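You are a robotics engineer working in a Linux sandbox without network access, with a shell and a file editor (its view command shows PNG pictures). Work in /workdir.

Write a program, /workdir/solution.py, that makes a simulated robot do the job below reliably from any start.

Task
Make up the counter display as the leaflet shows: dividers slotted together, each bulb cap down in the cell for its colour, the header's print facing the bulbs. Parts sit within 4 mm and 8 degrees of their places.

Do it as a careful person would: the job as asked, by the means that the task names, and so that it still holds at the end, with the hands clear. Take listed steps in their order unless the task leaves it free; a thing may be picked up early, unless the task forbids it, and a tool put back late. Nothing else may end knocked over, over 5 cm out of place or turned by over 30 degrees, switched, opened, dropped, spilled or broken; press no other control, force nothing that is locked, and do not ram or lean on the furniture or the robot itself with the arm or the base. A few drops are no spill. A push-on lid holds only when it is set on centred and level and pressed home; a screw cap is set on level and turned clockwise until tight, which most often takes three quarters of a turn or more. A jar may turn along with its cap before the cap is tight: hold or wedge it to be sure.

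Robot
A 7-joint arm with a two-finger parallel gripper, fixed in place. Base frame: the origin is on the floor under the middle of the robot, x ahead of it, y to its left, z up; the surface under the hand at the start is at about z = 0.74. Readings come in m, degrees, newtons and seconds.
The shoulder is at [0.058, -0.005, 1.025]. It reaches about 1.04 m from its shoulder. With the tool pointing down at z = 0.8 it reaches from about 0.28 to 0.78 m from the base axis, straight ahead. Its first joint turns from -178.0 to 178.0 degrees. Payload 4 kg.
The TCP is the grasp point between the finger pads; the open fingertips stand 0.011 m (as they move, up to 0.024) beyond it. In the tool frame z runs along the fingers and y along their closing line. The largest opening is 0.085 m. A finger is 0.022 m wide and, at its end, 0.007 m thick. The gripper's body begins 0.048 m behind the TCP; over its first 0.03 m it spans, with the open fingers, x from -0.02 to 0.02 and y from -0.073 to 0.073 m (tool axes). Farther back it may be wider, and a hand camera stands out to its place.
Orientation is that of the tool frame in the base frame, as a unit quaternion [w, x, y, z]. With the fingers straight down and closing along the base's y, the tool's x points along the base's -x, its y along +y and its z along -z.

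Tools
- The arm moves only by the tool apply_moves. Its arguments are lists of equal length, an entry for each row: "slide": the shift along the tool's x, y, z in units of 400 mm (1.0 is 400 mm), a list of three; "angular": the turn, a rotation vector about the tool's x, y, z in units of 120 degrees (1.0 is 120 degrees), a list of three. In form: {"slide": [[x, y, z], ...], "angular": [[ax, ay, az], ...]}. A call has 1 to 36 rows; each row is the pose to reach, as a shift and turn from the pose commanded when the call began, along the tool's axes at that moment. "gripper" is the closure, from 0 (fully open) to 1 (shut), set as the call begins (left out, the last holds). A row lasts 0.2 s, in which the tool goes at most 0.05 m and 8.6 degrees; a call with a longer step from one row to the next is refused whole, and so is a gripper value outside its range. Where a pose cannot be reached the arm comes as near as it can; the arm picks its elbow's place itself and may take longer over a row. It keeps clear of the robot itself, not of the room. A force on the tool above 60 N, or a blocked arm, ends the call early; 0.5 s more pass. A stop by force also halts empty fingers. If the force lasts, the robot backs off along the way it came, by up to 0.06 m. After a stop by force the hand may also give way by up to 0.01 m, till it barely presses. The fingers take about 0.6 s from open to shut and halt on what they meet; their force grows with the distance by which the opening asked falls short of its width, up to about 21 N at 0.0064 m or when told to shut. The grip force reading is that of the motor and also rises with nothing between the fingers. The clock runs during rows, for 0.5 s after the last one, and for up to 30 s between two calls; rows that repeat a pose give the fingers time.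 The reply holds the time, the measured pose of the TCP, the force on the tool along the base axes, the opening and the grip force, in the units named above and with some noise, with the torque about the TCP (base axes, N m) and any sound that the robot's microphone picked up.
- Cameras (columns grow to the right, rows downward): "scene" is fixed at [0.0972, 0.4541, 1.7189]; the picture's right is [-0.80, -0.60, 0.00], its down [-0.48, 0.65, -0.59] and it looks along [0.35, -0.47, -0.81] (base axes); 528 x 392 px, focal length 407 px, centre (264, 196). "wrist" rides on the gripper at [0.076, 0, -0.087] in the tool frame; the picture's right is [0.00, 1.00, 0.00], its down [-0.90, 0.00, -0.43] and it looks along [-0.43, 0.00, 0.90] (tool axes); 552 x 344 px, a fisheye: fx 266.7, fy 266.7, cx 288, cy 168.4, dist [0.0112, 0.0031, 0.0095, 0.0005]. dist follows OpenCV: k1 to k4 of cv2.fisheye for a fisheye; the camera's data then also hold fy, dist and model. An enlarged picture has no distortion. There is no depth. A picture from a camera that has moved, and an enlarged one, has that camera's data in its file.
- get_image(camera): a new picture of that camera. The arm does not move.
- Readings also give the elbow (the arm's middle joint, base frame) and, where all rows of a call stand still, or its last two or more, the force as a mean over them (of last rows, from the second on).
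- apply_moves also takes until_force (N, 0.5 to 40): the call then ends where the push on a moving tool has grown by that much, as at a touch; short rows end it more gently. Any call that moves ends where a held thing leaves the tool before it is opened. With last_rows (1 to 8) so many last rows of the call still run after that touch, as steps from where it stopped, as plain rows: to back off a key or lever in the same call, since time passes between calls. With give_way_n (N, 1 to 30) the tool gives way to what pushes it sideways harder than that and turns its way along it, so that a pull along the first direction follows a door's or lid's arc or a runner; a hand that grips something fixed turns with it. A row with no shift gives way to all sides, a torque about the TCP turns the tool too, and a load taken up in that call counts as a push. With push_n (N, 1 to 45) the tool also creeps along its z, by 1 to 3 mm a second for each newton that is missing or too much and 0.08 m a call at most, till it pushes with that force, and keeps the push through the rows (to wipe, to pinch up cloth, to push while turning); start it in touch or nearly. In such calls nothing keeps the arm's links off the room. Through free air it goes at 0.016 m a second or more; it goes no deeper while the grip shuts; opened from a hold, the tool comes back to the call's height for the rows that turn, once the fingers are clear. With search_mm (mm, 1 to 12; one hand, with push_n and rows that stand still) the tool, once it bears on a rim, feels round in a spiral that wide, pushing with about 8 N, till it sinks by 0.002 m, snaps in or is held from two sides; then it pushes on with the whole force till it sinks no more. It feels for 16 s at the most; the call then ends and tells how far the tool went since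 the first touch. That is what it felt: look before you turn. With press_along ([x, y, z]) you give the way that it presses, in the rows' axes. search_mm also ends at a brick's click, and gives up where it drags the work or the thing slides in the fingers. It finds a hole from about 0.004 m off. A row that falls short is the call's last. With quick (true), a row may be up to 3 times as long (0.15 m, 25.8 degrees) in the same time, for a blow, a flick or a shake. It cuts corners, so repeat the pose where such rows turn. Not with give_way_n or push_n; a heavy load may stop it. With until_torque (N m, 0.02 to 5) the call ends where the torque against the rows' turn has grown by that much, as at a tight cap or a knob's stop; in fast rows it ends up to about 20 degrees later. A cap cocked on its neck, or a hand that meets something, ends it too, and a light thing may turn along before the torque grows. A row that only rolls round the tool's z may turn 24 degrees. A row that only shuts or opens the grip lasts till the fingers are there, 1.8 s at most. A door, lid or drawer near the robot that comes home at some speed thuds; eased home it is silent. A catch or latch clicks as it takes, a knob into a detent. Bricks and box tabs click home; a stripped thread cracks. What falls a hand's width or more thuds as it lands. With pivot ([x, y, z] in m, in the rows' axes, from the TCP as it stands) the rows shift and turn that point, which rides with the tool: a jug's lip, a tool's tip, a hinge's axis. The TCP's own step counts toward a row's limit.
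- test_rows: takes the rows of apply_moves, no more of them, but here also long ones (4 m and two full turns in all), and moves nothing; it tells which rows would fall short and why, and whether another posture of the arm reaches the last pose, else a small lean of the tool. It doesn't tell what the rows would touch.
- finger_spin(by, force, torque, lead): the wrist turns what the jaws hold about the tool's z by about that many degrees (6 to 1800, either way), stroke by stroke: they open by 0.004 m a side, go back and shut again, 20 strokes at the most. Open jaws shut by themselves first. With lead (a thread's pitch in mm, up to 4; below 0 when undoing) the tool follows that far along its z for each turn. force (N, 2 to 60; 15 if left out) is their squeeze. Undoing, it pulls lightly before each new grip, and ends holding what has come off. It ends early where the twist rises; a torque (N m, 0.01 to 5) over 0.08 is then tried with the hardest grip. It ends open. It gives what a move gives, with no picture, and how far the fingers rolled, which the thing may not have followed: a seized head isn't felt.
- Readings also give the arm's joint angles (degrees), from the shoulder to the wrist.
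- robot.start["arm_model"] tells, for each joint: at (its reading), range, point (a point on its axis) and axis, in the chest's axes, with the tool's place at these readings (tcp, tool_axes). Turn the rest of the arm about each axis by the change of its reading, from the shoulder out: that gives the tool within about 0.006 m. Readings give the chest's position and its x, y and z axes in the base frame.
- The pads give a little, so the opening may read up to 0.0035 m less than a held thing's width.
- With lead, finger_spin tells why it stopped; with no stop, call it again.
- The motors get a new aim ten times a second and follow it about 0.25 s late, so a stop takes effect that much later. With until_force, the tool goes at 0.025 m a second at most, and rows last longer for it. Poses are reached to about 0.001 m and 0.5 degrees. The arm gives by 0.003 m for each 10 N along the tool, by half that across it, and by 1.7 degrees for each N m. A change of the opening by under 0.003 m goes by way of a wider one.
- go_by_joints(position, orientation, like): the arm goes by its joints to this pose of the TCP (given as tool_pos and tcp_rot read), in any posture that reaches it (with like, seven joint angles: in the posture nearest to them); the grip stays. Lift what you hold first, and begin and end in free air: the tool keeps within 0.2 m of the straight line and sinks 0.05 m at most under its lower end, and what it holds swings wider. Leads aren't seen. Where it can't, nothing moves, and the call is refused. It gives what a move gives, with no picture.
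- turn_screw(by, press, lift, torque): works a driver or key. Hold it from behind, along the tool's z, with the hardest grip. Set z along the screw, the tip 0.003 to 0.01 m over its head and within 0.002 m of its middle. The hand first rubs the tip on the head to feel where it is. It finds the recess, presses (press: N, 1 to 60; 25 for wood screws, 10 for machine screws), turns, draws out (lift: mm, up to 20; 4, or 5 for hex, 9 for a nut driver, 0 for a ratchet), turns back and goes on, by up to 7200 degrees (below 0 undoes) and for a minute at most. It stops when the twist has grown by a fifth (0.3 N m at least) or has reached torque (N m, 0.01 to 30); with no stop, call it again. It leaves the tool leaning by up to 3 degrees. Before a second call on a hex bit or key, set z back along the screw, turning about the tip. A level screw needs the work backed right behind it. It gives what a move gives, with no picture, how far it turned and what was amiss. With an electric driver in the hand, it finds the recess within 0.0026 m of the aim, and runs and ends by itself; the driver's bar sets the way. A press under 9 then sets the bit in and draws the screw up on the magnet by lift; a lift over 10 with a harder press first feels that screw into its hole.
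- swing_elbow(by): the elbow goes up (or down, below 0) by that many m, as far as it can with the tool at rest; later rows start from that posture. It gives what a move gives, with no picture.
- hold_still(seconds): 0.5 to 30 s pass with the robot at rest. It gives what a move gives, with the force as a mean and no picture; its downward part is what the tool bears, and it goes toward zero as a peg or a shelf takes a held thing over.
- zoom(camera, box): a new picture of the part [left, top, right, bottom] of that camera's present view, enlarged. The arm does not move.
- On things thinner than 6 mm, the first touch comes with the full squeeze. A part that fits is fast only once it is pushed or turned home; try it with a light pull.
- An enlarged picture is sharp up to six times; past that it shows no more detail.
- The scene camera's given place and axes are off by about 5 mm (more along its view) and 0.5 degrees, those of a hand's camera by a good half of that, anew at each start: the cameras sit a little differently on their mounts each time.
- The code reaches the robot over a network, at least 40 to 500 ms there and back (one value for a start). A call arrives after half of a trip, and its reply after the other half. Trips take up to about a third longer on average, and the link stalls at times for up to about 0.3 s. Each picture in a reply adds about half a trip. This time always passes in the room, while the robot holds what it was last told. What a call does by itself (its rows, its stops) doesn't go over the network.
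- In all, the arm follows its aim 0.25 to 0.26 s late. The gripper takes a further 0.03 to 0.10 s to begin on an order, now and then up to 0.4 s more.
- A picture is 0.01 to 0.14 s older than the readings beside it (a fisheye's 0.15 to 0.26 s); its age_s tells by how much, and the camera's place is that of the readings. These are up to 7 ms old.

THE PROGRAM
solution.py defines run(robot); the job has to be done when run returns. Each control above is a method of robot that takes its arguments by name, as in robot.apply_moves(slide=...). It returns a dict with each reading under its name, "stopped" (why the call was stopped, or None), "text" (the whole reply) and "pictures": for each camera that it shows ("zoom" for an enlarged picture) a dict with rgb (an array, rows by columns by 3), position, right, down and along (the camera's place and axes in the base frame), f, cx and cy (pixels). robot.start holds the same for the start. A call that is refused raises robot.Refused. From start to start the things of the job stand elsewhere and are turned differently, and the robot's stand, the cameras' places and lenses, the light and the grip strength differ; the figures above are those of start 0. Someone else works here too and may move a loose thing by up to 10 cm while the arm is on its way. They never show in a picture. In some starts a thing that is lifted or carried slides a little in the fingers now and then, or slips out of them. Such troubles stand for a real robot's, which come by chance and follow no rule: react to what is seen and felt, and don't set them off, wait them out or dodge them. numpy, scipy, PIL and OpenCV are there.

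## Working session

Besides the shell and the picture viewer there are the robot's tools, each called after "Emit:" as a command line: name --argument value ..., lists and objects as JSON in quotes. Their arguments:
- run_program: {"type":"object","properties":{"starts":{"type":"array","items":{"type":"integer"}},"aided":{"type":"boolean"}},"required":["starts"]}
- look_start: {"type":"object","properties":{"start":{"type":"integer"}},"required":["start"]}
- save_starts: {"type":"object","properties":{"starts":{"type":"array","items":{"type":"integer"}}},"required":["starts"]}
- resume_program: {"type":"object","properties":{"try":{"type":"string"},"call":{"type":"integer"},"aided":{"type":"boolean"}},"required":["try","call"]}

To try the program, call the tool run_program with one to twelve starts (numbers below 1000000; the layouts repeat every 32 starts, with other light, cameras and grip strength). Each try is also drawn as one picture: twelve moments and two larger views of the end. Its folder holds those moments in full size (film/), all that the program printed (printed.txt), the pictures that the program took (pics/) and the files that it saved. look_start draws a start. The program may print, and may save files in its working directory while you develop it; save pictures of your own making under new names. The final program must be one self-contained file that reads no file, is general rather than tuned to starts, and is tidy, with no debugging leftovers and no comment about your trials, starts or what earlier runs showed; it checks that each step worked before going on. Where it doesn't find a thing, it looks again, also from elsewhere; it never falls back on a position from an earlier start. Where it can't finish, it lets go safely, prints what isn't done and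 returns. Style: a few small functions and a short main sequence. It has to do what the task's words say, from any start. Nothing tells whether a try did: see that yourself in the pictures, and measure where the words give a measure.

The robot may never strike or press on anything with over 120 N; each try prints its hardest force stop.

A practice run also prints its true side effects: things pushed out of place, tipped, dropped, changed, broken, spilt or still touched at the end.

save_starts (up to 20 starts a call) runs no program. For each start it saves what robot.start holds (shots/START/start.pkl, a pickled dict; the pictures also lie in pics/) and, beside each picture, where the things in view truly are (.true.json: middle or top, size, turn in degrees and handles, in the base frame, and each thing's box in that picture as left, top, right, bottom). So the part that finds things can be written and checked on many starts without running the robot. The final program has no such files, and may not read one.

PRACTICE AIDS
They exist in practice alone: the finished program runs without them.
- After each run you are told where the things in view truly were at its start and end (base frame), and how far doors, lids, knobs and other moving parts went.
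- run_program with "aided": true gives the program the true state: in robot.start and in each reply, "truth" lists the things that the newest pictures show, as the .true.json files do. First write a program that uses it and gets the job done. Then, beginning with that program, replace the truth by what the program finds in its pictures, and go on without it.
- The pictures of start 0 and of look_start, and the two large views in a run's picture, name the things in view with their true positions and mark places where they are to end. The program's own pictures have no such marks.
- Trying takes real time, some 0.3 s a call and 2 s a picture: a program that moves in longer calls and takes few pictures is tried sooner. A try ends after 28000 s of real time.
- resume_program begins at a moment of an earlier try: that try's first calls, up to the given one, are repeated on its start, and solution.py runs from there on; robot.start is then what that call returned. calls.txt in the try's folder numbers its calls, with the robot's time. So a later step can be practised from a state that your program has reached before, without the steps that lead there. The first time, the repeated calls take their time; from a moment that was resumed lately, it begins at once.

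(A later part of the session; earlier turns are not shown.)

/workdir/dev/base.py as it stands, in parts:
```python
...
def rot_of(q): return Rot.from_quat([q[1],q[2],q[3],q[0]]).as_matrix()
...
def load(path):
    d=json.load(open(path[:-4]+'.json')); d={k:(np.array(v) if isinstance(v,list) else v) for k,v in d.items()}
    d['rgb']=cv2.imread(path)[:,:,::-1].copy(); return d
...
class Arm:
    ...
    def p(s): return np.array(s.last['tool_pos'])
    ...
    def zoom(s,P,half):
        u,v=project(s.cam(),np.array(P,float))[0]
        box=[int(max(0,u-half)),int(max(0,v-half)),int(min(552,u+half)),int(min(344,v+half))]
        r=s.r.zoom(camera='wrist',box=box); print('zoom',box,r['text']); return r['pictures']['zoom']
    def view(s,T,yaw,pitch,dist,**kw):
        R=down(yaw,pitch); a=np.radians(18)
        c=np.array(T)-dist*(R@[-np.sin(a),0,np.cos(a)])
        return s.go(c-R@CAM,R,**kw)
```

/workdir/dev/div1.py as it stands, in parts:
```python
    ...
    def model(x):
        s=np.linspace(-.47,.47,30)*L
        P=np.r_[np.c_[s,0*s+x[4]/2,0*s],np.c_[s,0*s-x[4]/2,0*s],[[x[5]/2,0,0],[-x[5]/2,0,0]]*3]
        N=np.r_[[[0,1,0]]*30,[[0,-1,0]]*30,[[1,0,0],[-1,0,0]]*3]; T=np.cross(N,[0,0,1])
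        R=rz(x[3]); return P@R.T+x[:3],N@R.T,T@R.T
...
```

View /workdir/v/m2.png

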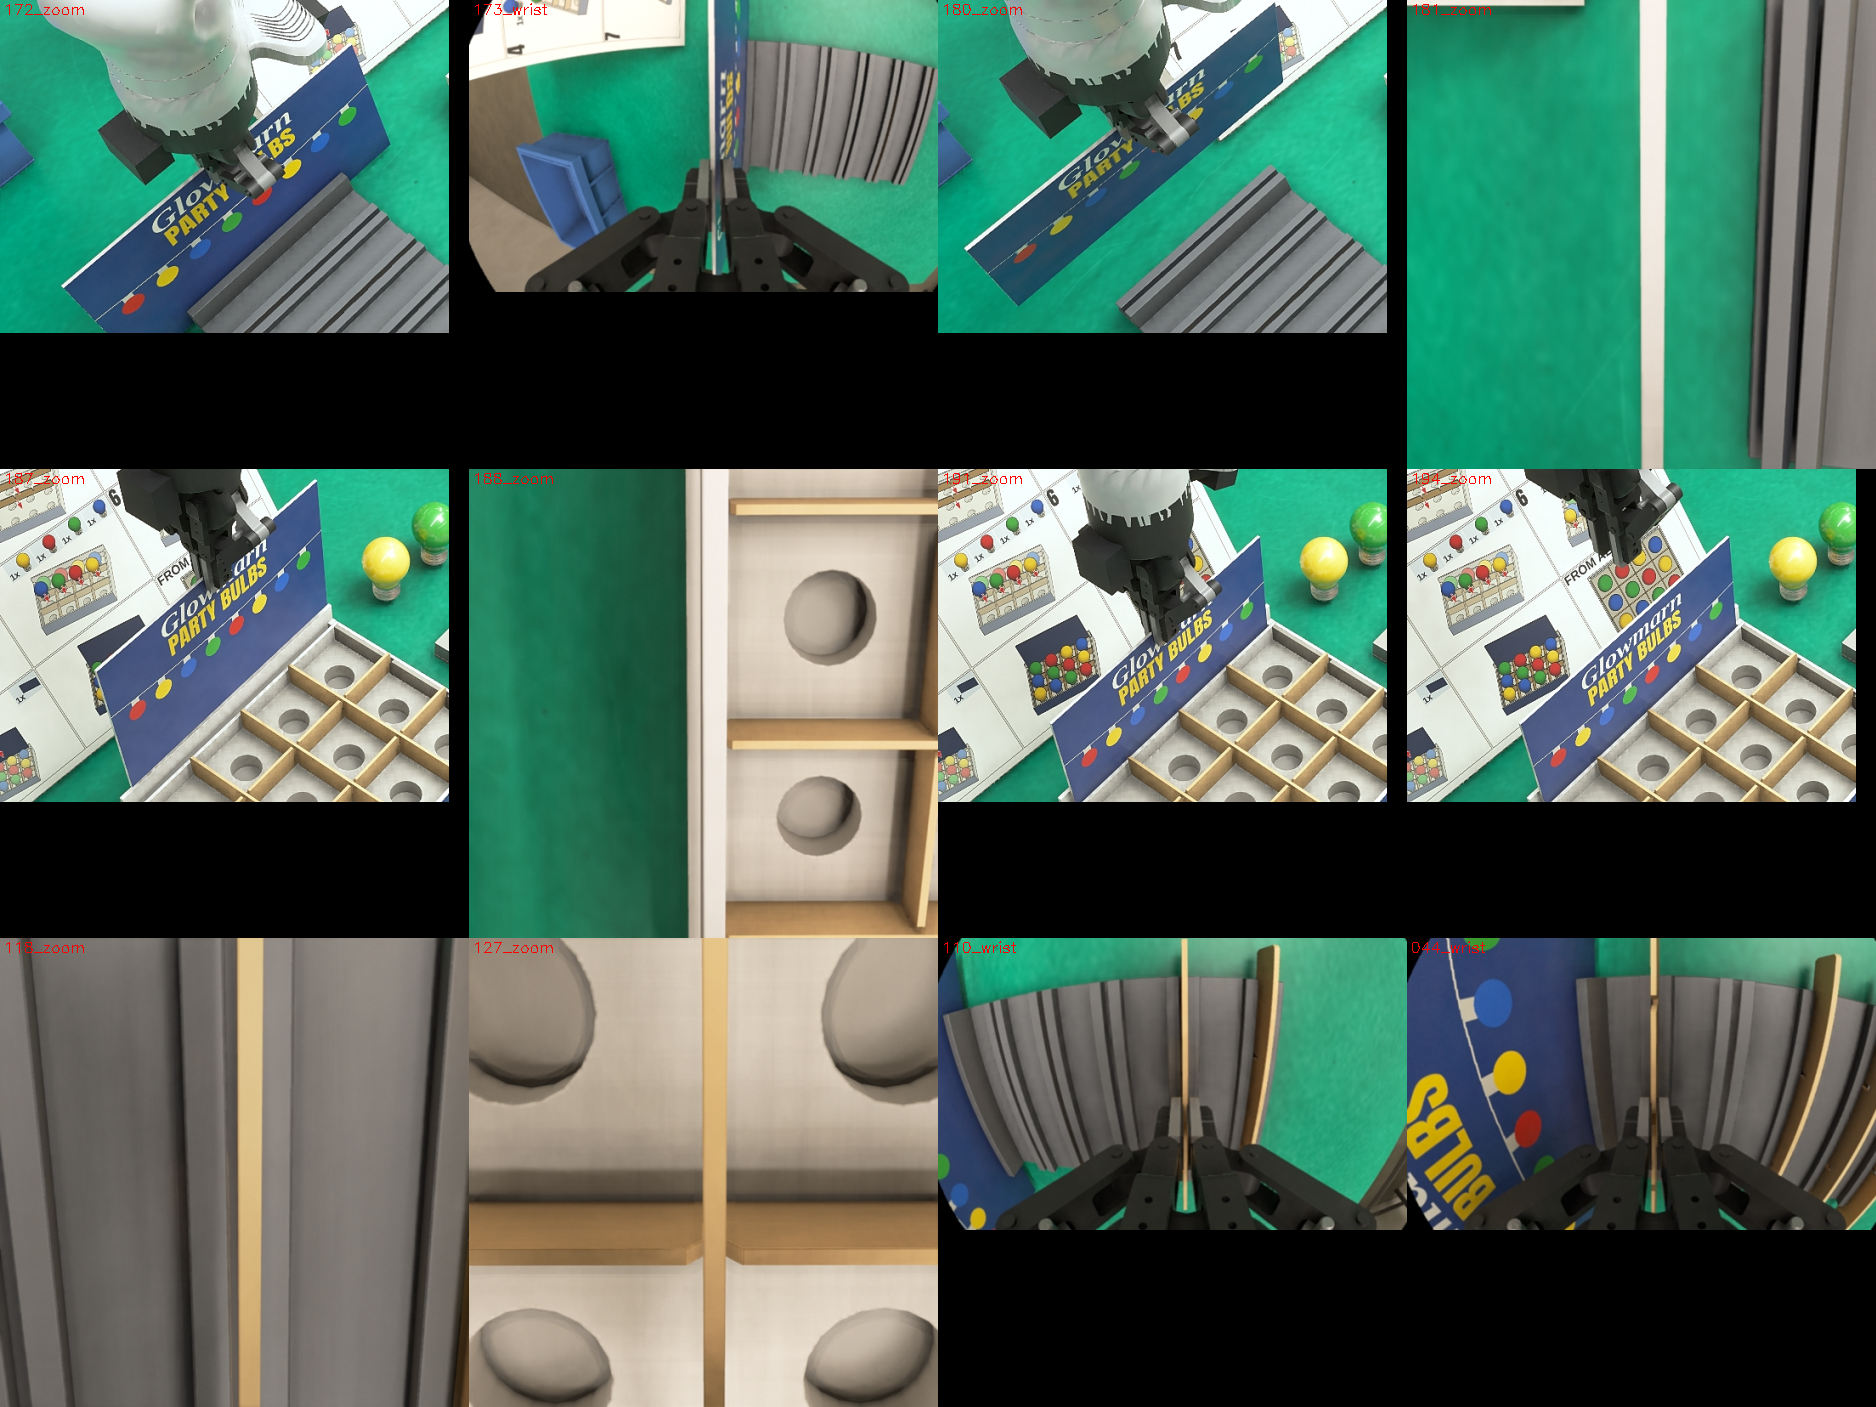

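```bash
cd /workdir; cat > src/a_head.py <<'E'
"""Makes up the counter display: the dividers, the bulbs by the leaflet's plan, then the header card."""
import itertools

import cv2
import numpy as np
from numpy.linalg import inv, norm
from scipy.optimize import least_squares
from scipy.spatial.transform import Rotation

X, Y, UP = np.eye(3)
TABLE = 0.74

# The tray's frame lies under the middle of its cells: x along the rows, y toward the header's slot.
CELL, HOLE_RADIUS = 0.062, 0.0136
SEAT, FLOOR, RIM, BACK_RIM = TABLE + 0.004, TABLE + 0.022, TABLE + 0.040, TABLE + 0.058
TRAY_SIDE, TRAY_FRONT, TRAY_BACK, HEADER_SLOT = 0.131, -0.096, 0.104, 0.09825
CELLS = [np.array([(column - 1.5) * CELL, (1 - row) * CELL, 0.0]) for row in range(3) for column in range(4)]

# A card's frame lies in the middle of its top edge, x along it. Sizes are length, thickness, height.
CARD_SIZE = {"long divider": (0.254, 0.0027, 0.026), "short divider": (0.184, 0.0027, 0.026),
             "header": (0.244, 0.0025, 0.150)}
RACK_FOOT = TABLE + 0.008
RACK_SLOTS = {-0.084: "short divider", -0.042: "short divider", 0.0: "short divider",
              0.042: "long divider", 0.084: "long divider", 0.125: "header"}

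# A bulb's frame lies in the middle of its globe, z away from the cap.
GLOBE, STEM, CAP_RADIUS = 0.0225, 0.050, 0.013
HUES = {"red": (4, 16), "yellow": (54, 13), "green": (112, 26), "blue": (216, 16)}


class Unfinished(Exception):
    """A step could not be done."""


# ---------------------------------------------------------------- geometry

def unit(v):
    return v / np.maximum(norm(v, axis=-1, keepdims=True), 1e-12)


def bearing(v):
    return np.degrees(np.arctan2(v[1], v[0]))


def wrap(degrees):
    return (degrees + 180) % 360 - 180


def shift(x=0.0, y=0.0, z=0.0):
    pose = np.eye(4)
    pose[:3, 3] = x, y, z
    return pose


def turn(axis, degrees=1.0):
    pose = np.eye(4)
    pose[:3, :3] = Rotation.from_rotvec(np.asarray(axis, float) * degrees, degrees=True).as_matrix()
    return pose


def turn_of(pose):
    return Rotation.from_matrix(pose[:3, :3]).as_rotvec(degrees=True)


def standing(x, y, yaw):
    return shift(x, y) @ turn(UP, yaw)


def placed(pose, points):
    return np.asarray(points, float) @ pose[:3, :3].T + pose[:3, 3]


def between(a, b, share):
    step = inv(a) @ b
    return a @ shift(*step[:3, 3] * share) @ turn(turn_of(step), share)


def apart(a, b):
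    """How far two poses differ, in m, with a degree counted as a millimetre."""
    return max(norm(a[:3, 3] - b[:3, 3]), norm(turn_of(inv(a) @ b)) / 1000)


def box(x0, x1, y0, y1, z=0.0):
    return np.array([[x0, y0, z], [x1, y0, z], [x1, y1, z], [x0, y1, z]])


def ring(radius, count):
    angles = np.arange(count) * 2 * np.pi / count
    return radius * np.c_[np.cos(angles), np.sin(angles), np.zeros(count)]


def strokes(corners, count):
    """Short strokes (pairs of points) spread along each side of a polygon."""
    shares = (np.arange(count)[:, None, None] + np.array([[0.5], [0.6]])) / count
    return np.concatenate([a + shares * (b - a) for a, b in zip(corners, np.roll(corners, -1, 0))])


def solid(pose, low, high, rounding=0.0):
    """An obstacle: a box between two corners in the given frame, grown by the rounding."""
    return pose @ shift(*np.add(low, high) / 2), np.subtract(high, low) / 2, rounding


def clearance(points, solids):
    least = np.inf
    for pose, half, rounding in solids:
        beyond = np.abs(placed(inv(pose), points)) - half
        least = min(least, (norm(np.maximum(beyond, 0), axis=1) + np.minimum(beyond.max(1), 0)).min() - rounding)
    return least


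def cheapest(options, surcharge):
    """The (cost, option) pair's option that costs least with its surcharge, or None."""
    chosen, least = None, np.inf
    for cost, option in sorted(options, key=lambda pair: pair[0]):
        if cost >= least:
            break
        total = cost + surcharge(option)
        if total < least:
            chosen, least = option, total
    return chosen
E
cat > src/b_view.py <<'E'


# ---------------------------------------------------------------- pictures

def sample(image, pixels):
    return cv2.remap(image, pixels.astype(np.float32), None, cv2.INTER_LINEAR, borderMode=cv2.BORDER_REPLICATE)


class View:
    """A picture with its camera. The mount is the camera's shift and turn in its own axes."""

    def __init__(self, picture, mount=np.zeros(6)):
        self.picture = picture
        self.rgb = cv2.GaussianBlur(picture["rgb"].astype(np.float32) / 255, (0, 0), 0.7)
        self.hsv = cv2.split(cv2.cvtColor(self.rgb, cv2.COLOR_RGB2HSV))
        self.centre = np.array([picture["cx"], picture["cy"]]) - 0.5
        self.remount(mount)

    def remount(self, mount):
        axes = np.array([self.picture[key] for key in ("right", "down", "along")], float)
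        self.origin = self.picture["position"] + mount[:3] @ axes
        self.axes = turn(mount[3:])[:3, :3] @ axes
        return self

    def _bend(self, angle):
        return 1 + sum(k * angle ** (2 * i + 2) for i, k in enumerate(self.picture["dist"]))

    def pixels(self, points):
        local = (points - self.origin) @ self.axes.T
        if self.picture.get("model") == "fisheye":
            angle = np.arctan2(np.hypot(local[..., :1], local[..., 1:2]), local[..., 2:])
            flat = unit(local[..., :2]) * angle * self._bend(angle)
        else:
            flat = local[..., :2] / np.maximum(local[..., 2:], 1e-3)
        return flat * self.picture["f"] + self.centre

    def rays(self, pixels):
        flat = (np.asarray(pixels, float) - self.centre) / self.picture["f"]
        if self.picture.get("model") != "fisheye":
            return unit(np.concatenate([flat, np.ones_like(flat[..., :1])], -1)) @ self.axes
        bent = angle = norm(flat, axis=-1, keepdims=True)
        for _ in range(6):
            angle = bent / self._bend(angle)
        return np.concatenate([unit(flat) * np.sin(angle), np.cos(angle)], -1) @ self.axes

    def at_height(self, pixels, z):
        rays = self.rays(pixels)
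        return self.origin + rays * (z - self.origin[2]) / np.minimum(rays[..., 2:], -1e-3)

    def shows(self, pixels, margin=2):
        return ((pixels >= margin) & (pixels < np.array(self.rgb.shape[1::-1]) - margin)).all(-1)

    def from_above(self, image, centre, half, z, step):
        """The image as a square map of the plane at height z, with the place of each map pixel."""
        ticks = np.arange(-round(half / step), round(half / step) + 1) * step
        x, y = np.meshgrid(centre[0] + ticks, centre[1] + ticks)
        places = np.dstack([x, y, np.full_like(x, z)])
        pixels = self.pixels(places)
        return sample(image, pixels) * self.shows(pixels, 0), places

    def tinted(self, hue, width, saturation=0.25, value=0.2):
        h, s, v = self.hsv
        return ((np.abs(wrap(h - hue)) < width) & (s > saturation) & (v > value)).astype(np.float32)

    def pale(self):
        grey = self.rgb.min(2)
        return np.minimum(grey / np.percentile(grey, 99), 1.0).astype(np.float32)

    def tan(self):
        return np.clip(6 * (self.rgb[..., 0] - self.rgb[..., 2]), 0, 1) * self.tinted(35, 13, 0.15)


def search(view, layers, centre, half, yaws, step):
    """Lays a pattern over the view near the centre. A layer is (image, height, extent, bright shapes,
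    dark shapes). Returns the best fitting separate poses as (contrast, pose), the best first."""
    size = round(0.19 / step)
    maps = [view.from_above(image, centre, half + size * step, z, step) for image, z, *_ in layers]
    scores = []
    for yaw in yaws:
        score = 0
        for (plan, _), (_, _, extent, bright, dark) in zip(maps, layers):
            pattern = np.zeros((2 * size + 1, 2 * size + 1), np.float32)
            for sign, shape in [(-1, extent)] + [(1, s) for s in bright] + [(-1, s) for s in dark]:
                corners = placed(turn(UP, yaw), shape)[:, :2] / step + size
                cv2.fillPoly(pattern, [np.round(corners * 16).astype(np.int32)], sign, shift=4)
            pattern = (pattern > 0) / (pattern > 0).sum() - (pattern < 0) / (pattern < 0).sum()
            score = score + cv2.matchTemplate(plan, pattern.astype(np.float32), cv2.TM_CCORR) / len(layers)
        scores.append(score)
    best, which = np.max(scores, 0), np.argmax(scores, 0)
    places = maps[0][1][size:-size, size:-size]
    found = []
    while len(found) < 3 and best.max() > 0:
        at = np.unravel_index(best.argmax(), best.shape)
        found.append((best[at], standing(*places[at][:2], yaws[which[at]])))
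        best[norm(places - places[at], axis=-1) < 0.15] = 0
    return found


def find_edges(image, marks, reach):
    """For strokes in pixels, the nearby edges that are bright on their left: places, normals, whether found."""
    normals = unit(marks[:, 1] - marks[:, 0])[:, ::-1] * [1, -1]
    offsets = np.arange(-reach - 1, reach + 1.01, 0.25)
    profiles = sample(image, marks[:, None, 0] + offsets[:, None] * normals[:, None])
    slopes, offsets = profiles[:, 8:] - profiles[:, :-8], offsets[4:-4]
    steepest, peaks = slopes.max(1, keepdims=True), offsets[slopes.argmax(1)]
    weights = np.maximum(slopes - 0.6 * steepest, 1e-9) * (np.abs(offsets - peaks[:, None]) < 1.6)
    places = marks[:, 0] + normals * (weights @ offsets / weights.sum(1))[:, None]
    inside = ((places > 1.5) & (places < np.array(image.shape[::-1]) - 2.5)).all(1)
    return places, normals, inside & (steepest[:, 0] > 0.04) & (np.abs(peaks) < reach)


def fit(images, model, spread, reaches=(6, 3, 2)):
    """Fits an outline to the images' edges. model(x) gives its strokes in each image; x starts at zero and
    is expected within the spread. Returns x and, for each stroke, whether it lies on an edge."""
    x = np.zeros(len(spread))
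    for reach in reaches:
        edges = [find_edges(image, marks, reach) for image, marks in zip(images, model(x * spread))]
        places, normals, found = (np.concatenate(part) for part in zip(*edges))

        def misses(x):
            return ((np.concatenate(model(x * spread))[:, 0] - places) * normals).sum(1) * found

        x = least_squares(lambda x: np.r_[misses(x), 0.3 * x], x, loss="cauchy", f_scale=reach / 4, max_nfev=12).x
    return x * spread, found & (np.abs(misses(x)) < 1.0)
E
cat > src/c_arm.py <<'E'


# ---------------------------------------------------------------- the arm

SHOULDER, UPPER_ARM, FOREARM, HAND = np.array([0.06, 0.0, 1.025]), 0.4208, 0.3143, 0.3096
DOWN = turn(Y, 180)
OPEN, CRUISE = 0.085, TABLE + 0.23
CAMERA, SIGHT = np.array([0.076, 0.0, -0.087]), unit(np.array([-0.2, 0.0, 1.0]))


def tips(opening):
    """How far the fingertips stand beyond the TCP."""
    return np.sqrt(0.0575 ** 2 - (opening / 2 - 0.0057) ** 2) - 0.033


def hand_outline(opening):
    """Points on the gripper, the wrist and the cameras, in the tool frame."""
    end, side = tips(opening), opening / 2
    heights = [-0.24, -0.11, -0.088, -0.064, end - 0.050, end - 0.033, end]
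    depths = [0.042, 0.042, 0.036, 0.020, 0.018, 0.011, 0.011]
    widths = [0.042, 0.042, 0.060, 0.064 + side / 5, side + 0.032, side + 0.013, side + 0.007]
    sections = [box(0.058, 0.102, -0.024, 0.024, z) for z in (-0.08, -0.10, -0.12)]
    sections += [box(-0.058, 0.0, -0.025, 0.025, z) for z in (-0.09, -0.125)]
    sections += [box(0.0, 0.078, -0.047, 0.047, z) for z in (-0.14, -0.17)]
    for z in np.r_[heights, np.arange(-0.22, end, 0.012)]:
        x, y = np.interp(z, heights, depths), np.interp(z, heights, widths)
        sections.append(box(-x, x, -y, y, z))
    return np.concatenate(sections + [strokes(section, 4)[:, 0] for section in sections])


def twist(pose):
    """The last joint's turn from its stop (0 to 360) with the elbow up, or None if the pose is out of reach."""
    wrist = pose[:3, 3] - HAND * pose[:3, 2] - SHOULDER
    span = norm(wrist)
    if not 0.27 < span < 0.726:
        return None
    along = (UPPER_ARM ** 2 - FOREARM ** 2 + span ** 2) / (2 * span)
    elbow = along * unit(wrist) + np.sqrt(UPPER_ARM ** 2 - along ** 2) * unit(UP - wrist * wrist[2] / span ** 2)
    forearm = unit(wrist - elbow) @ pose[:3, :3]
    return bearing(forearm[:2] * [-1, 1]) % 360 if -0.40 < forearm[2] < 0.985 else None


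def strain(pose):
    """A cost for being near the last joint's stop; infinite out of reach."""
    angle = twist(pose)
    return np.inf if angle is None else 3 * max(0.0, 18 - abs(wrap(angle)))


def polar(pose, angle):
    """The pose as azimuth, radius, height, yaw and lean; the yaw is counted on for the given twist."""
    offset, z = pose[:3, 3] - SHOULDER, pose[:3, 2]
    lean = unit(np.cross(z, UP)) * np.degrees(np.arccos(np.clip(-z[2], -1, 1)))
    yaw, azimuth = bearing((turn(-lean) @ pose @ DOWN)[:3, 0]), bearing(offset)
    return np.array([azimuth, norm(offset[:2]), pose[2, 3], azimuth + angle + wrap(yaw - azimuth - angle), *lean])


def from_polar(azimuth, radius, height, yaw, *lean):
    x, y, _ = SHOULDER + radius * turn(UP, azimuth)[:3, 0]
    return shift(x, y, height) @ turn(lean) @ turn(UP, yaw) @ DOWN


def viewpoint(target, distance, angle, slant=0):
    """A tool pose with about the given twist and outward lean whose camera sees the target past the fingers."""
    for lean in sorted(range(-30, 70, 5), key=lambda lean: abs(lean - slant)):
        pose = (shift(*target) @ turn(UP, bearing(target - SHOULDER)) @ turn(Y, -lean) @ turn(UP, angle) @ DOWN
                @ shift(*-(CAMERA + distance * SIGHT)))
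        if twist(pose) is not None:
            return pose
    raise Unfinished("a place to be looked at is out of reach")


class Arm:
    """Keeps track of the commanded pose, on which all rows build, and of the latest readings."""

    def __init__(self, robot):
        self.robot, self.mount = robot, np.zeros(6)
        self.keep_off, self.load = [], np.zeros((0, 3))
        self._read(robot.start)
        self.pose = self.measured

    def _read(self, reply):
        self.measured = shift(*reply["tool_pos"])
        self.measured[:3, :3] = Rotation.from_quat(np.roll(reply["tcp_rot"], -1)).as_matrix()
        self.opening, self.joints = reply["gripper_width"], reply["joint angles"]
        return reply

    def look(self, camera="wrist"):
        picture = self._read(self.robot.get_image(camera=camera))["pictures"][camera]
        self.pose = between(self.pose, self.measured, 0.6)
        return View(picture, self.mount) if camera == "wrist" else View(picture)

    def follow(self, path, **options):
        """Runs through the poses, one a row. False if the arm stopped short."""
        while path:
            steps = itertools.takewhile(lambda step: norm(turn_of(step)) < 135, inv(self.pose) @ path[:36])
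            slides, turns = zip(*[(list(step[:3, 3] / 0.4), list(turn_of(step) / 120)) for step in steps])
            reply = self._read(self.robot.apply_moves(slide=list(slides), angular=list(turns), **options))
            self.pose, path = path[len(slides) - 1], path[len(slides):]
            if reply["stopped"] or apart(self.pose, self.measured) > 0.008:
                self.pose = self.measured
                return False
        return True

    def glide(self, way, pace=0.046, **options):
        """Follows a finely given way from the present pose at an even pace, easing in and out."""
        way = [self.pose] + way
        steps = [inv(a) @ b for a, b in zip(way, way[1:])]
        effort = np.cumsum([0] + [max(norm(s[:3, 3]) / pace, norm(turn_of(s)) / 7.8, 1e-6) for s in steps])
        rows = np.minimum(np.arange(1, effort[-1] + 2), np.arange(1, effort[-1] + 2)[::-1] - 0.5).clip(0, 2)
        rows = np.r_[0.5, np.ones(int(effort[-1])), 0.4, 0.1]
        marks = np.interp(np.cumsum(rows) / rows.sum() * effort[-1], effort, np.arange(len(way)))
        before = np.minimum(marks.astype(int), len(way) - 2)
        return self.follow([between(way[i], way[i + 1], mark - i) for i, mark in zip(before, marks)], **options)

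    def line(self, goal, pace=0.03, **options):
        return self.glide([goal], pace, **options)

    def feel(self, goal, force=4.0):
        """Goes slowly in a straight line. False if it met something on the way."""
        count = int(apart(self.pose, goal) / 0.005) + 1
        return self.follow([between(self.pose, goal, (i + 1) / count) for i in range(count)], until_force=force)

    def travel(self, goal):
        """Goes up, round the base and down to the goal, drawing in where the way is blocked or out of reach."""
        if abs(self.joints[2]) > 30 and self.pose[2, 3] > CRUISE - 0.03:
            self._read(self.robot.swing_elbow(by=0.3))
        start, end = polar(self.pose, self.joints[6] + 180), polar(goal, twist(goal) or 180)
        outline = np.r_[hand_outline(self.opening), self.load]
        height = max(min(start[2], end[2]), CRUISE + max(0.0, self.pose[2, 3] - 0.06 - placed(self.pose, outline)[:, 2].min()))
        corners = [start, end]
        if max(norm((goal - self.pose)[:2, 3]) / 0.03, abs(end[3] - start[3]) / 15, norm((end - start)[4:]) / 10) > 1:
            corners[1:1] = [np.r_[c[:2], max(c[2], height), c[3:]] for c in corners]
        way = []
        for a, b in zip(corners, corners[1:]):
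            for place in np.linspace(a, b, 21)[1:]:
                while place[1] > 0.45 and (twist(from_polar(*place)) is None or
                                           clearance(placed(from_polar(*place), outline), self.keep_off) < 0.012):
                    place[1] -= 0.004
                way.append(from_polar(*place))
        return self.glide(way + [goal])

    def trim(self, goal):
        """Takes out what the arm is still off from the goal."""
        for _ in range(3):
            points = np.r_[self.load, [np.zeros(3)]]
            if norm((placed(self.measured, points) - placed(goal, points))[:, :2], axis=1).max() < 0.0005:
                return
            self.follow([self.pose @ inv(self.measured) @ goal] * 2)

    def grip(self, opening):
        self.follow([self.pose], gripper=float(np.clip(1 - opening / OPEN, 0, 1)))
        return self.opening
E
sed -i '/rows = np.minimum(np.arange(1, effort/d' src/c_arm.py
cat > dev/wrap.py <<'E'
import pickle,sys,time,numpy as np
np.set_printoptions(precision=4,suppress=True,linewidth=200)
LOG=None; REC=None
def trace(*a):
    global LOG
    if LOG is None: LOG=open('log.txt','w')
    print(*a,file=LOG,flush=True)
def truth(name=''):
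    return [t for t in (REC.truth if REC else []) if name in t['name']]
class Rec:
    def __init__(s,robot):
        global REC; REC=s
        s._r=robot; s.start=robot.start; s.Refused=robot.Refused; s.n=0; s.f=open('rec.pkl','wb'); s._save('start',{},robot.start); s.truth=robot.start.get('truth',[]); s.t0=time.time()
    def _save(s,name,kw,r):
        q={k:v for k,v in r.items() if k!='pictures'}; q['pictures']={c:{k:v for k,v in p.items() if k!='rgb'} for c,p in r.get('pictures',{}).items()}
        pickle.dump((s.n,name,kw,q),s.f); s.f.flush()
    def __getattr__(s,name):
        f=getattr(s._r,name)
        def call(**kw):
            r=f(**kw); s.n+=1; s._save(name,kw,r)
            if r.get('truth'): s.truth=r['truth']
            extra=[x for x in r['text'].split('\n') if x.split(':')[0] not in ('clock','tool_pos','tcp_rot','force','torque','gripper_width','grip_force','joint angles','elbow','chest position','chest axes','mean force','truth') and 'joints allow' not in x and x.strip()]
            o={k:(round(v,3) if isinstance(v,float) else v) for k,v in kw.items() if k not in('slide','angular')}
            if 'slide' in kw: o['rows']=len(kw['slide'])
            trace(f"  #{s.n} {name} {o} t={r.get('clock')} p={r.get('tool_pos')} F={r.get('force')} T={r.get('torque')} w={r.get('gripper_width')} g={r.get('grip_force')} j={[round(x) for x in r.get('joint angles',[])]}",r.get('stopped') or '',' | '.join(extra)[:300])
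            return r
        return call
E
cat > dev/lib.py <<'E'
import sys,glob,json,types,time,pickle,re,os
sys.path.insert(0,'/workdir/dev')
import numpy as np, cv2
from base import load
from reach import truth
def source(dev=False):
    t=''.join(open(f).read() for f in sorted(glob.glob('/workdir/src/[a-z]_*.py')))
    if not dev: return ''.join(l for l in t.splitlines(True) if '#DEV' not in l)
    return t
def module(dev=False):
    m=types.ModuleType('sol'); open('/tmp/sol_src.py','w').write(source(dev)); 
    if dev: m.trace=print; import wrap; m.DEV=wrap
    exec(compile(source(dev),'/tmp/sol_src.py','exec'),m.__dict__); return m
def shots(): return sorted(int(x.split('/')[-1]) for x in glob.glob('/workdir/shots/*'))
def record(run):
    d=glob.glob(f'/workdir/runs/{run:03d}_*')[0] if isinstance(run,int) else run; f=open(d+'/rec.pkl','rb'); out=[]
    while True:
        try: out.append(pickle.load(f))
        except EOFError: break
    return d,out
def picture(d,n,cam='wrist'): return load(f'{d}/pics/{n:03d}_{cam}.png')
E
cat > build.py <<'E'
import sys; sys.path.insert(0,'/workdir/dev')
from lib import source
if len(sys.argv)>1 and sys.argv[1]=='final':
    t=source()
else:
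    t=source(True)+(open(sys.argv[1]).read() if len(sys.argv)>1 else '')
    t+='''

import sys; sys.path.insert(0,'/workdir/dev')
import wrap as DEV
trace=DEV.trace
_run=run
def run(robot):
    import traceback,time
    t0=time.time()
    try: _run(DEV.Rec(robot))
    except Exception: traceback.print_exc(file=sys.stdout)
    print('calls',DEV.REC.n,'real s',round(time.time()-t0))
'''
compile(t,'solution.py','exec'); open('/workdir/solution.py','w').write(t); print(len(t.splitlines()),'lines')
E
cat > src/d_find.py <<'E'


# ---------------------------------------------------------------- finding things

TRAY_HOLES = np.concatenate([strokes((cell + ring(HOLE_RADIUS / np.cos(np.pi / 12), 12) + FLOOR * UP)[::-1], 1)
                             for cell in CELLS])
TRAY_RIM = strokes(box(-TRAY_SIDE, TRAY_SIDE, TRAY_FRONT, TRAY_BACK, RIM), 24)
TRAY_RIM[48:72, :, 2] = BACK_RIM


def search_tray(view, centre, half, yaws, step):
    pale, face = view.pale(), box(-0.124, 0.124, -0.093, 0.093)
    holes = (pale, FLOOR, face, [face], [cell + ring(HOLE_RADIUS, 12) for cell in CELLS])
    outside = (pale, RIM, box(-0.145, 0.145, -0.114, 0.114), [box(-0.131, 0.131, -0.1, 0.1)], [])
    return search(view, [holes, holes, outside], centre, half, yaws, step)


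def search_rack(view, slots, centre, half, yaws, step):
    """Finds the rack by the dividers that are still in the given slots."""
    strips = [box(-CARD_SIZE[RACK_SLOTS[y]][0] / 2, CARD_SIZE[RACK_SLOTS[y]][0] / 2, y - 0.004, y + 0.004)
              for y in slots]
    extent = box(-0.14, 0.14, min(slots) - 0.025, max(slots) + 0.025)
    return search(view, [(view.tan(), RACK_FOOT + 0.022, extent, strips, [])], centre, half, yaws, step)
E
cat > dev/x_survey.py <<'E'

def run(robot):
    arm=Arm(robot); scene=View(robot.start['pictures']['scene'])
    rack=search_rack(scene,list(RACK_SLOTS)[:5],(0.35,0.15),0.7,np.arange(0,360,4),0.004)[0][1]
    c=search_tray(scene,(0.35,0.15),0.6,np.arange(0,180,4),0.004)[:2]
    tray,pad=sorted([p for s,p in c],key=lambda p:norm(p[:2,3]-rack[:2,3]))
    T=np.r_[tray[:2,3],FLOOR]; az=bearing(T-SHOULDER); out=turn(UP,az)[:3,0]; side=turn(UP,az)[:3,1]
    def see(tag,pose,zoom=False):
        ok=arm.travel(pose); arm.look(); trace(tag,ok,twist(pose),apart(arm.measured,pose))
        if zoom: robot.zoom(camera='wrist',box=[168,0,408,240])
    for angle,d,off in ((290,0.26,0),(200,0.27,0.05),(110,0.25,-0.05),(30,0.32,0)):
        see('tray',viewpoint(T+side*off,d,angle),True)
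    see('leaflet',viewpoint(T+out*0.2,0.35,22,25),True)
    P=np.r_[pad[:2,3],0.79]
    see('bulbs',viewpoint(P,0.36,90))
    see('bulbs',viewpoint(P,0.36,180))
    R=placed(rack,[0,0.03,0.774])
    see('rack',viewpoint(R,0.27,90))
E
python build.py dev/x_survey.py; cat > /tmp/a.py <<'E'
from lib import *
from base import rot_of
S=module()
for s in range(8):
    d=pickle.load(open(f'/workdir/shots/{s}/start.pkl','rb')); P=S.shift(*d['tool_pos']); P[:3,:3]=rot_of(d['tcp_rot'])
    print(S.twist(P),d['joint angles'][6]+180,d['joint angles'][2],S.polar(P,S.twist(P)),S.apart(S.from_polar(*S.polar(P,S.twist(P))),P))
print(S.hand_outline(0.05).shape)
E
cd dev; PYTHONPATH=. python /tmp/a.py
```

```text
448 linesTraceback (most recent call last):
  File "/tmp/a.py", line 1, in <module>
    from lib import *
  File "/workdir/dev/lib.py", line 3, in <module>
    import numpy as np, cv2
ModuleNotFoundError: No module named 'cv2'
```

```bash
cd /workdir/dev; echo $PYTHONPATH; cp /tmp/a.py t_a.py; python t_a.py
```

```text
325.6231898396655 45.19999999999999 28.2 [-34.3768   0.4929   1.0248 360.       0.      -0.       0.    ] 5.551115123125783e-17
342.6124115180942 34.80000000000001 47.6 [-17.3876   0.4481   1.0279 360.       0.      -0.       0.    ] 1.568983896987885e-17
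13.078598819423338 323.0 -63.0 [13.0786  0.4295  1.0487  0.      0.     -0.      0.    ] 5.721958498152797e-17
25.383433885921637 321.2 -35.7 [25.3834  0.4316  0.9965  0.      0.     -0.      0.    ] 2.7755575615628914e-17
30.160606638231517 320.9 -24.6 [30.1606  0.4906  1.0447  0.      0.     -0.      0.    ] 2.7755575615628914e-17
1.6046909614443536 316.6 -93.9 [ 1.4901  0.3999  1.0694 -0.1146  0.     -0.      0.    ] 1.3566231076086149e-17
100.64632714616263 258.5 -5.1 [100.6463   0.3827   1.0899 360.       0.      -0.       0.    ] 1.568983896987885e-17
301.73576333426973 61.900000000000006 11.2 [-57.988    0.4575   1.0627 360.1146   0.0002  -0.2292   0.    ] 5.971197466927047e-15
(700, 3)
```

```bash
cd /workdir; sed -i 's/return bearing(forearm\[:2\] \* \[-1, 1\]) % 360/return bearing(-forearm) % 360/' src/c_arm.py; python dev/t_a.py | cut -c1-60; python build.py dev/x_survey.py
```

```text
34.37681016033453 45.19999999999999 28.2 [-34.3768   0.4929 
17.387588481905826 34.80000000000001 47.6 [-17.3876   0.4481
346.92140118057665 323.0 -63.0 [ 13.0786   0.4295   1.0487 3
334.61656611407835 321.2 -35.7 [ 25.3834   0.4316   0.9965 3
329.8393933617685 320.9 -24.6 [ 30.1606   0.4906   1.0447 36
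358.39530903855564 316.6 -93.9 [  1.4901   0.3999   1.0694 3
259.35367285383734 258.5 -5.1 [100.6463   0.3827   1.0899 36
58.26423666573028 61.900000000000006 11.2 [-57.988    0.4575
(700, 3)
448 lines
```

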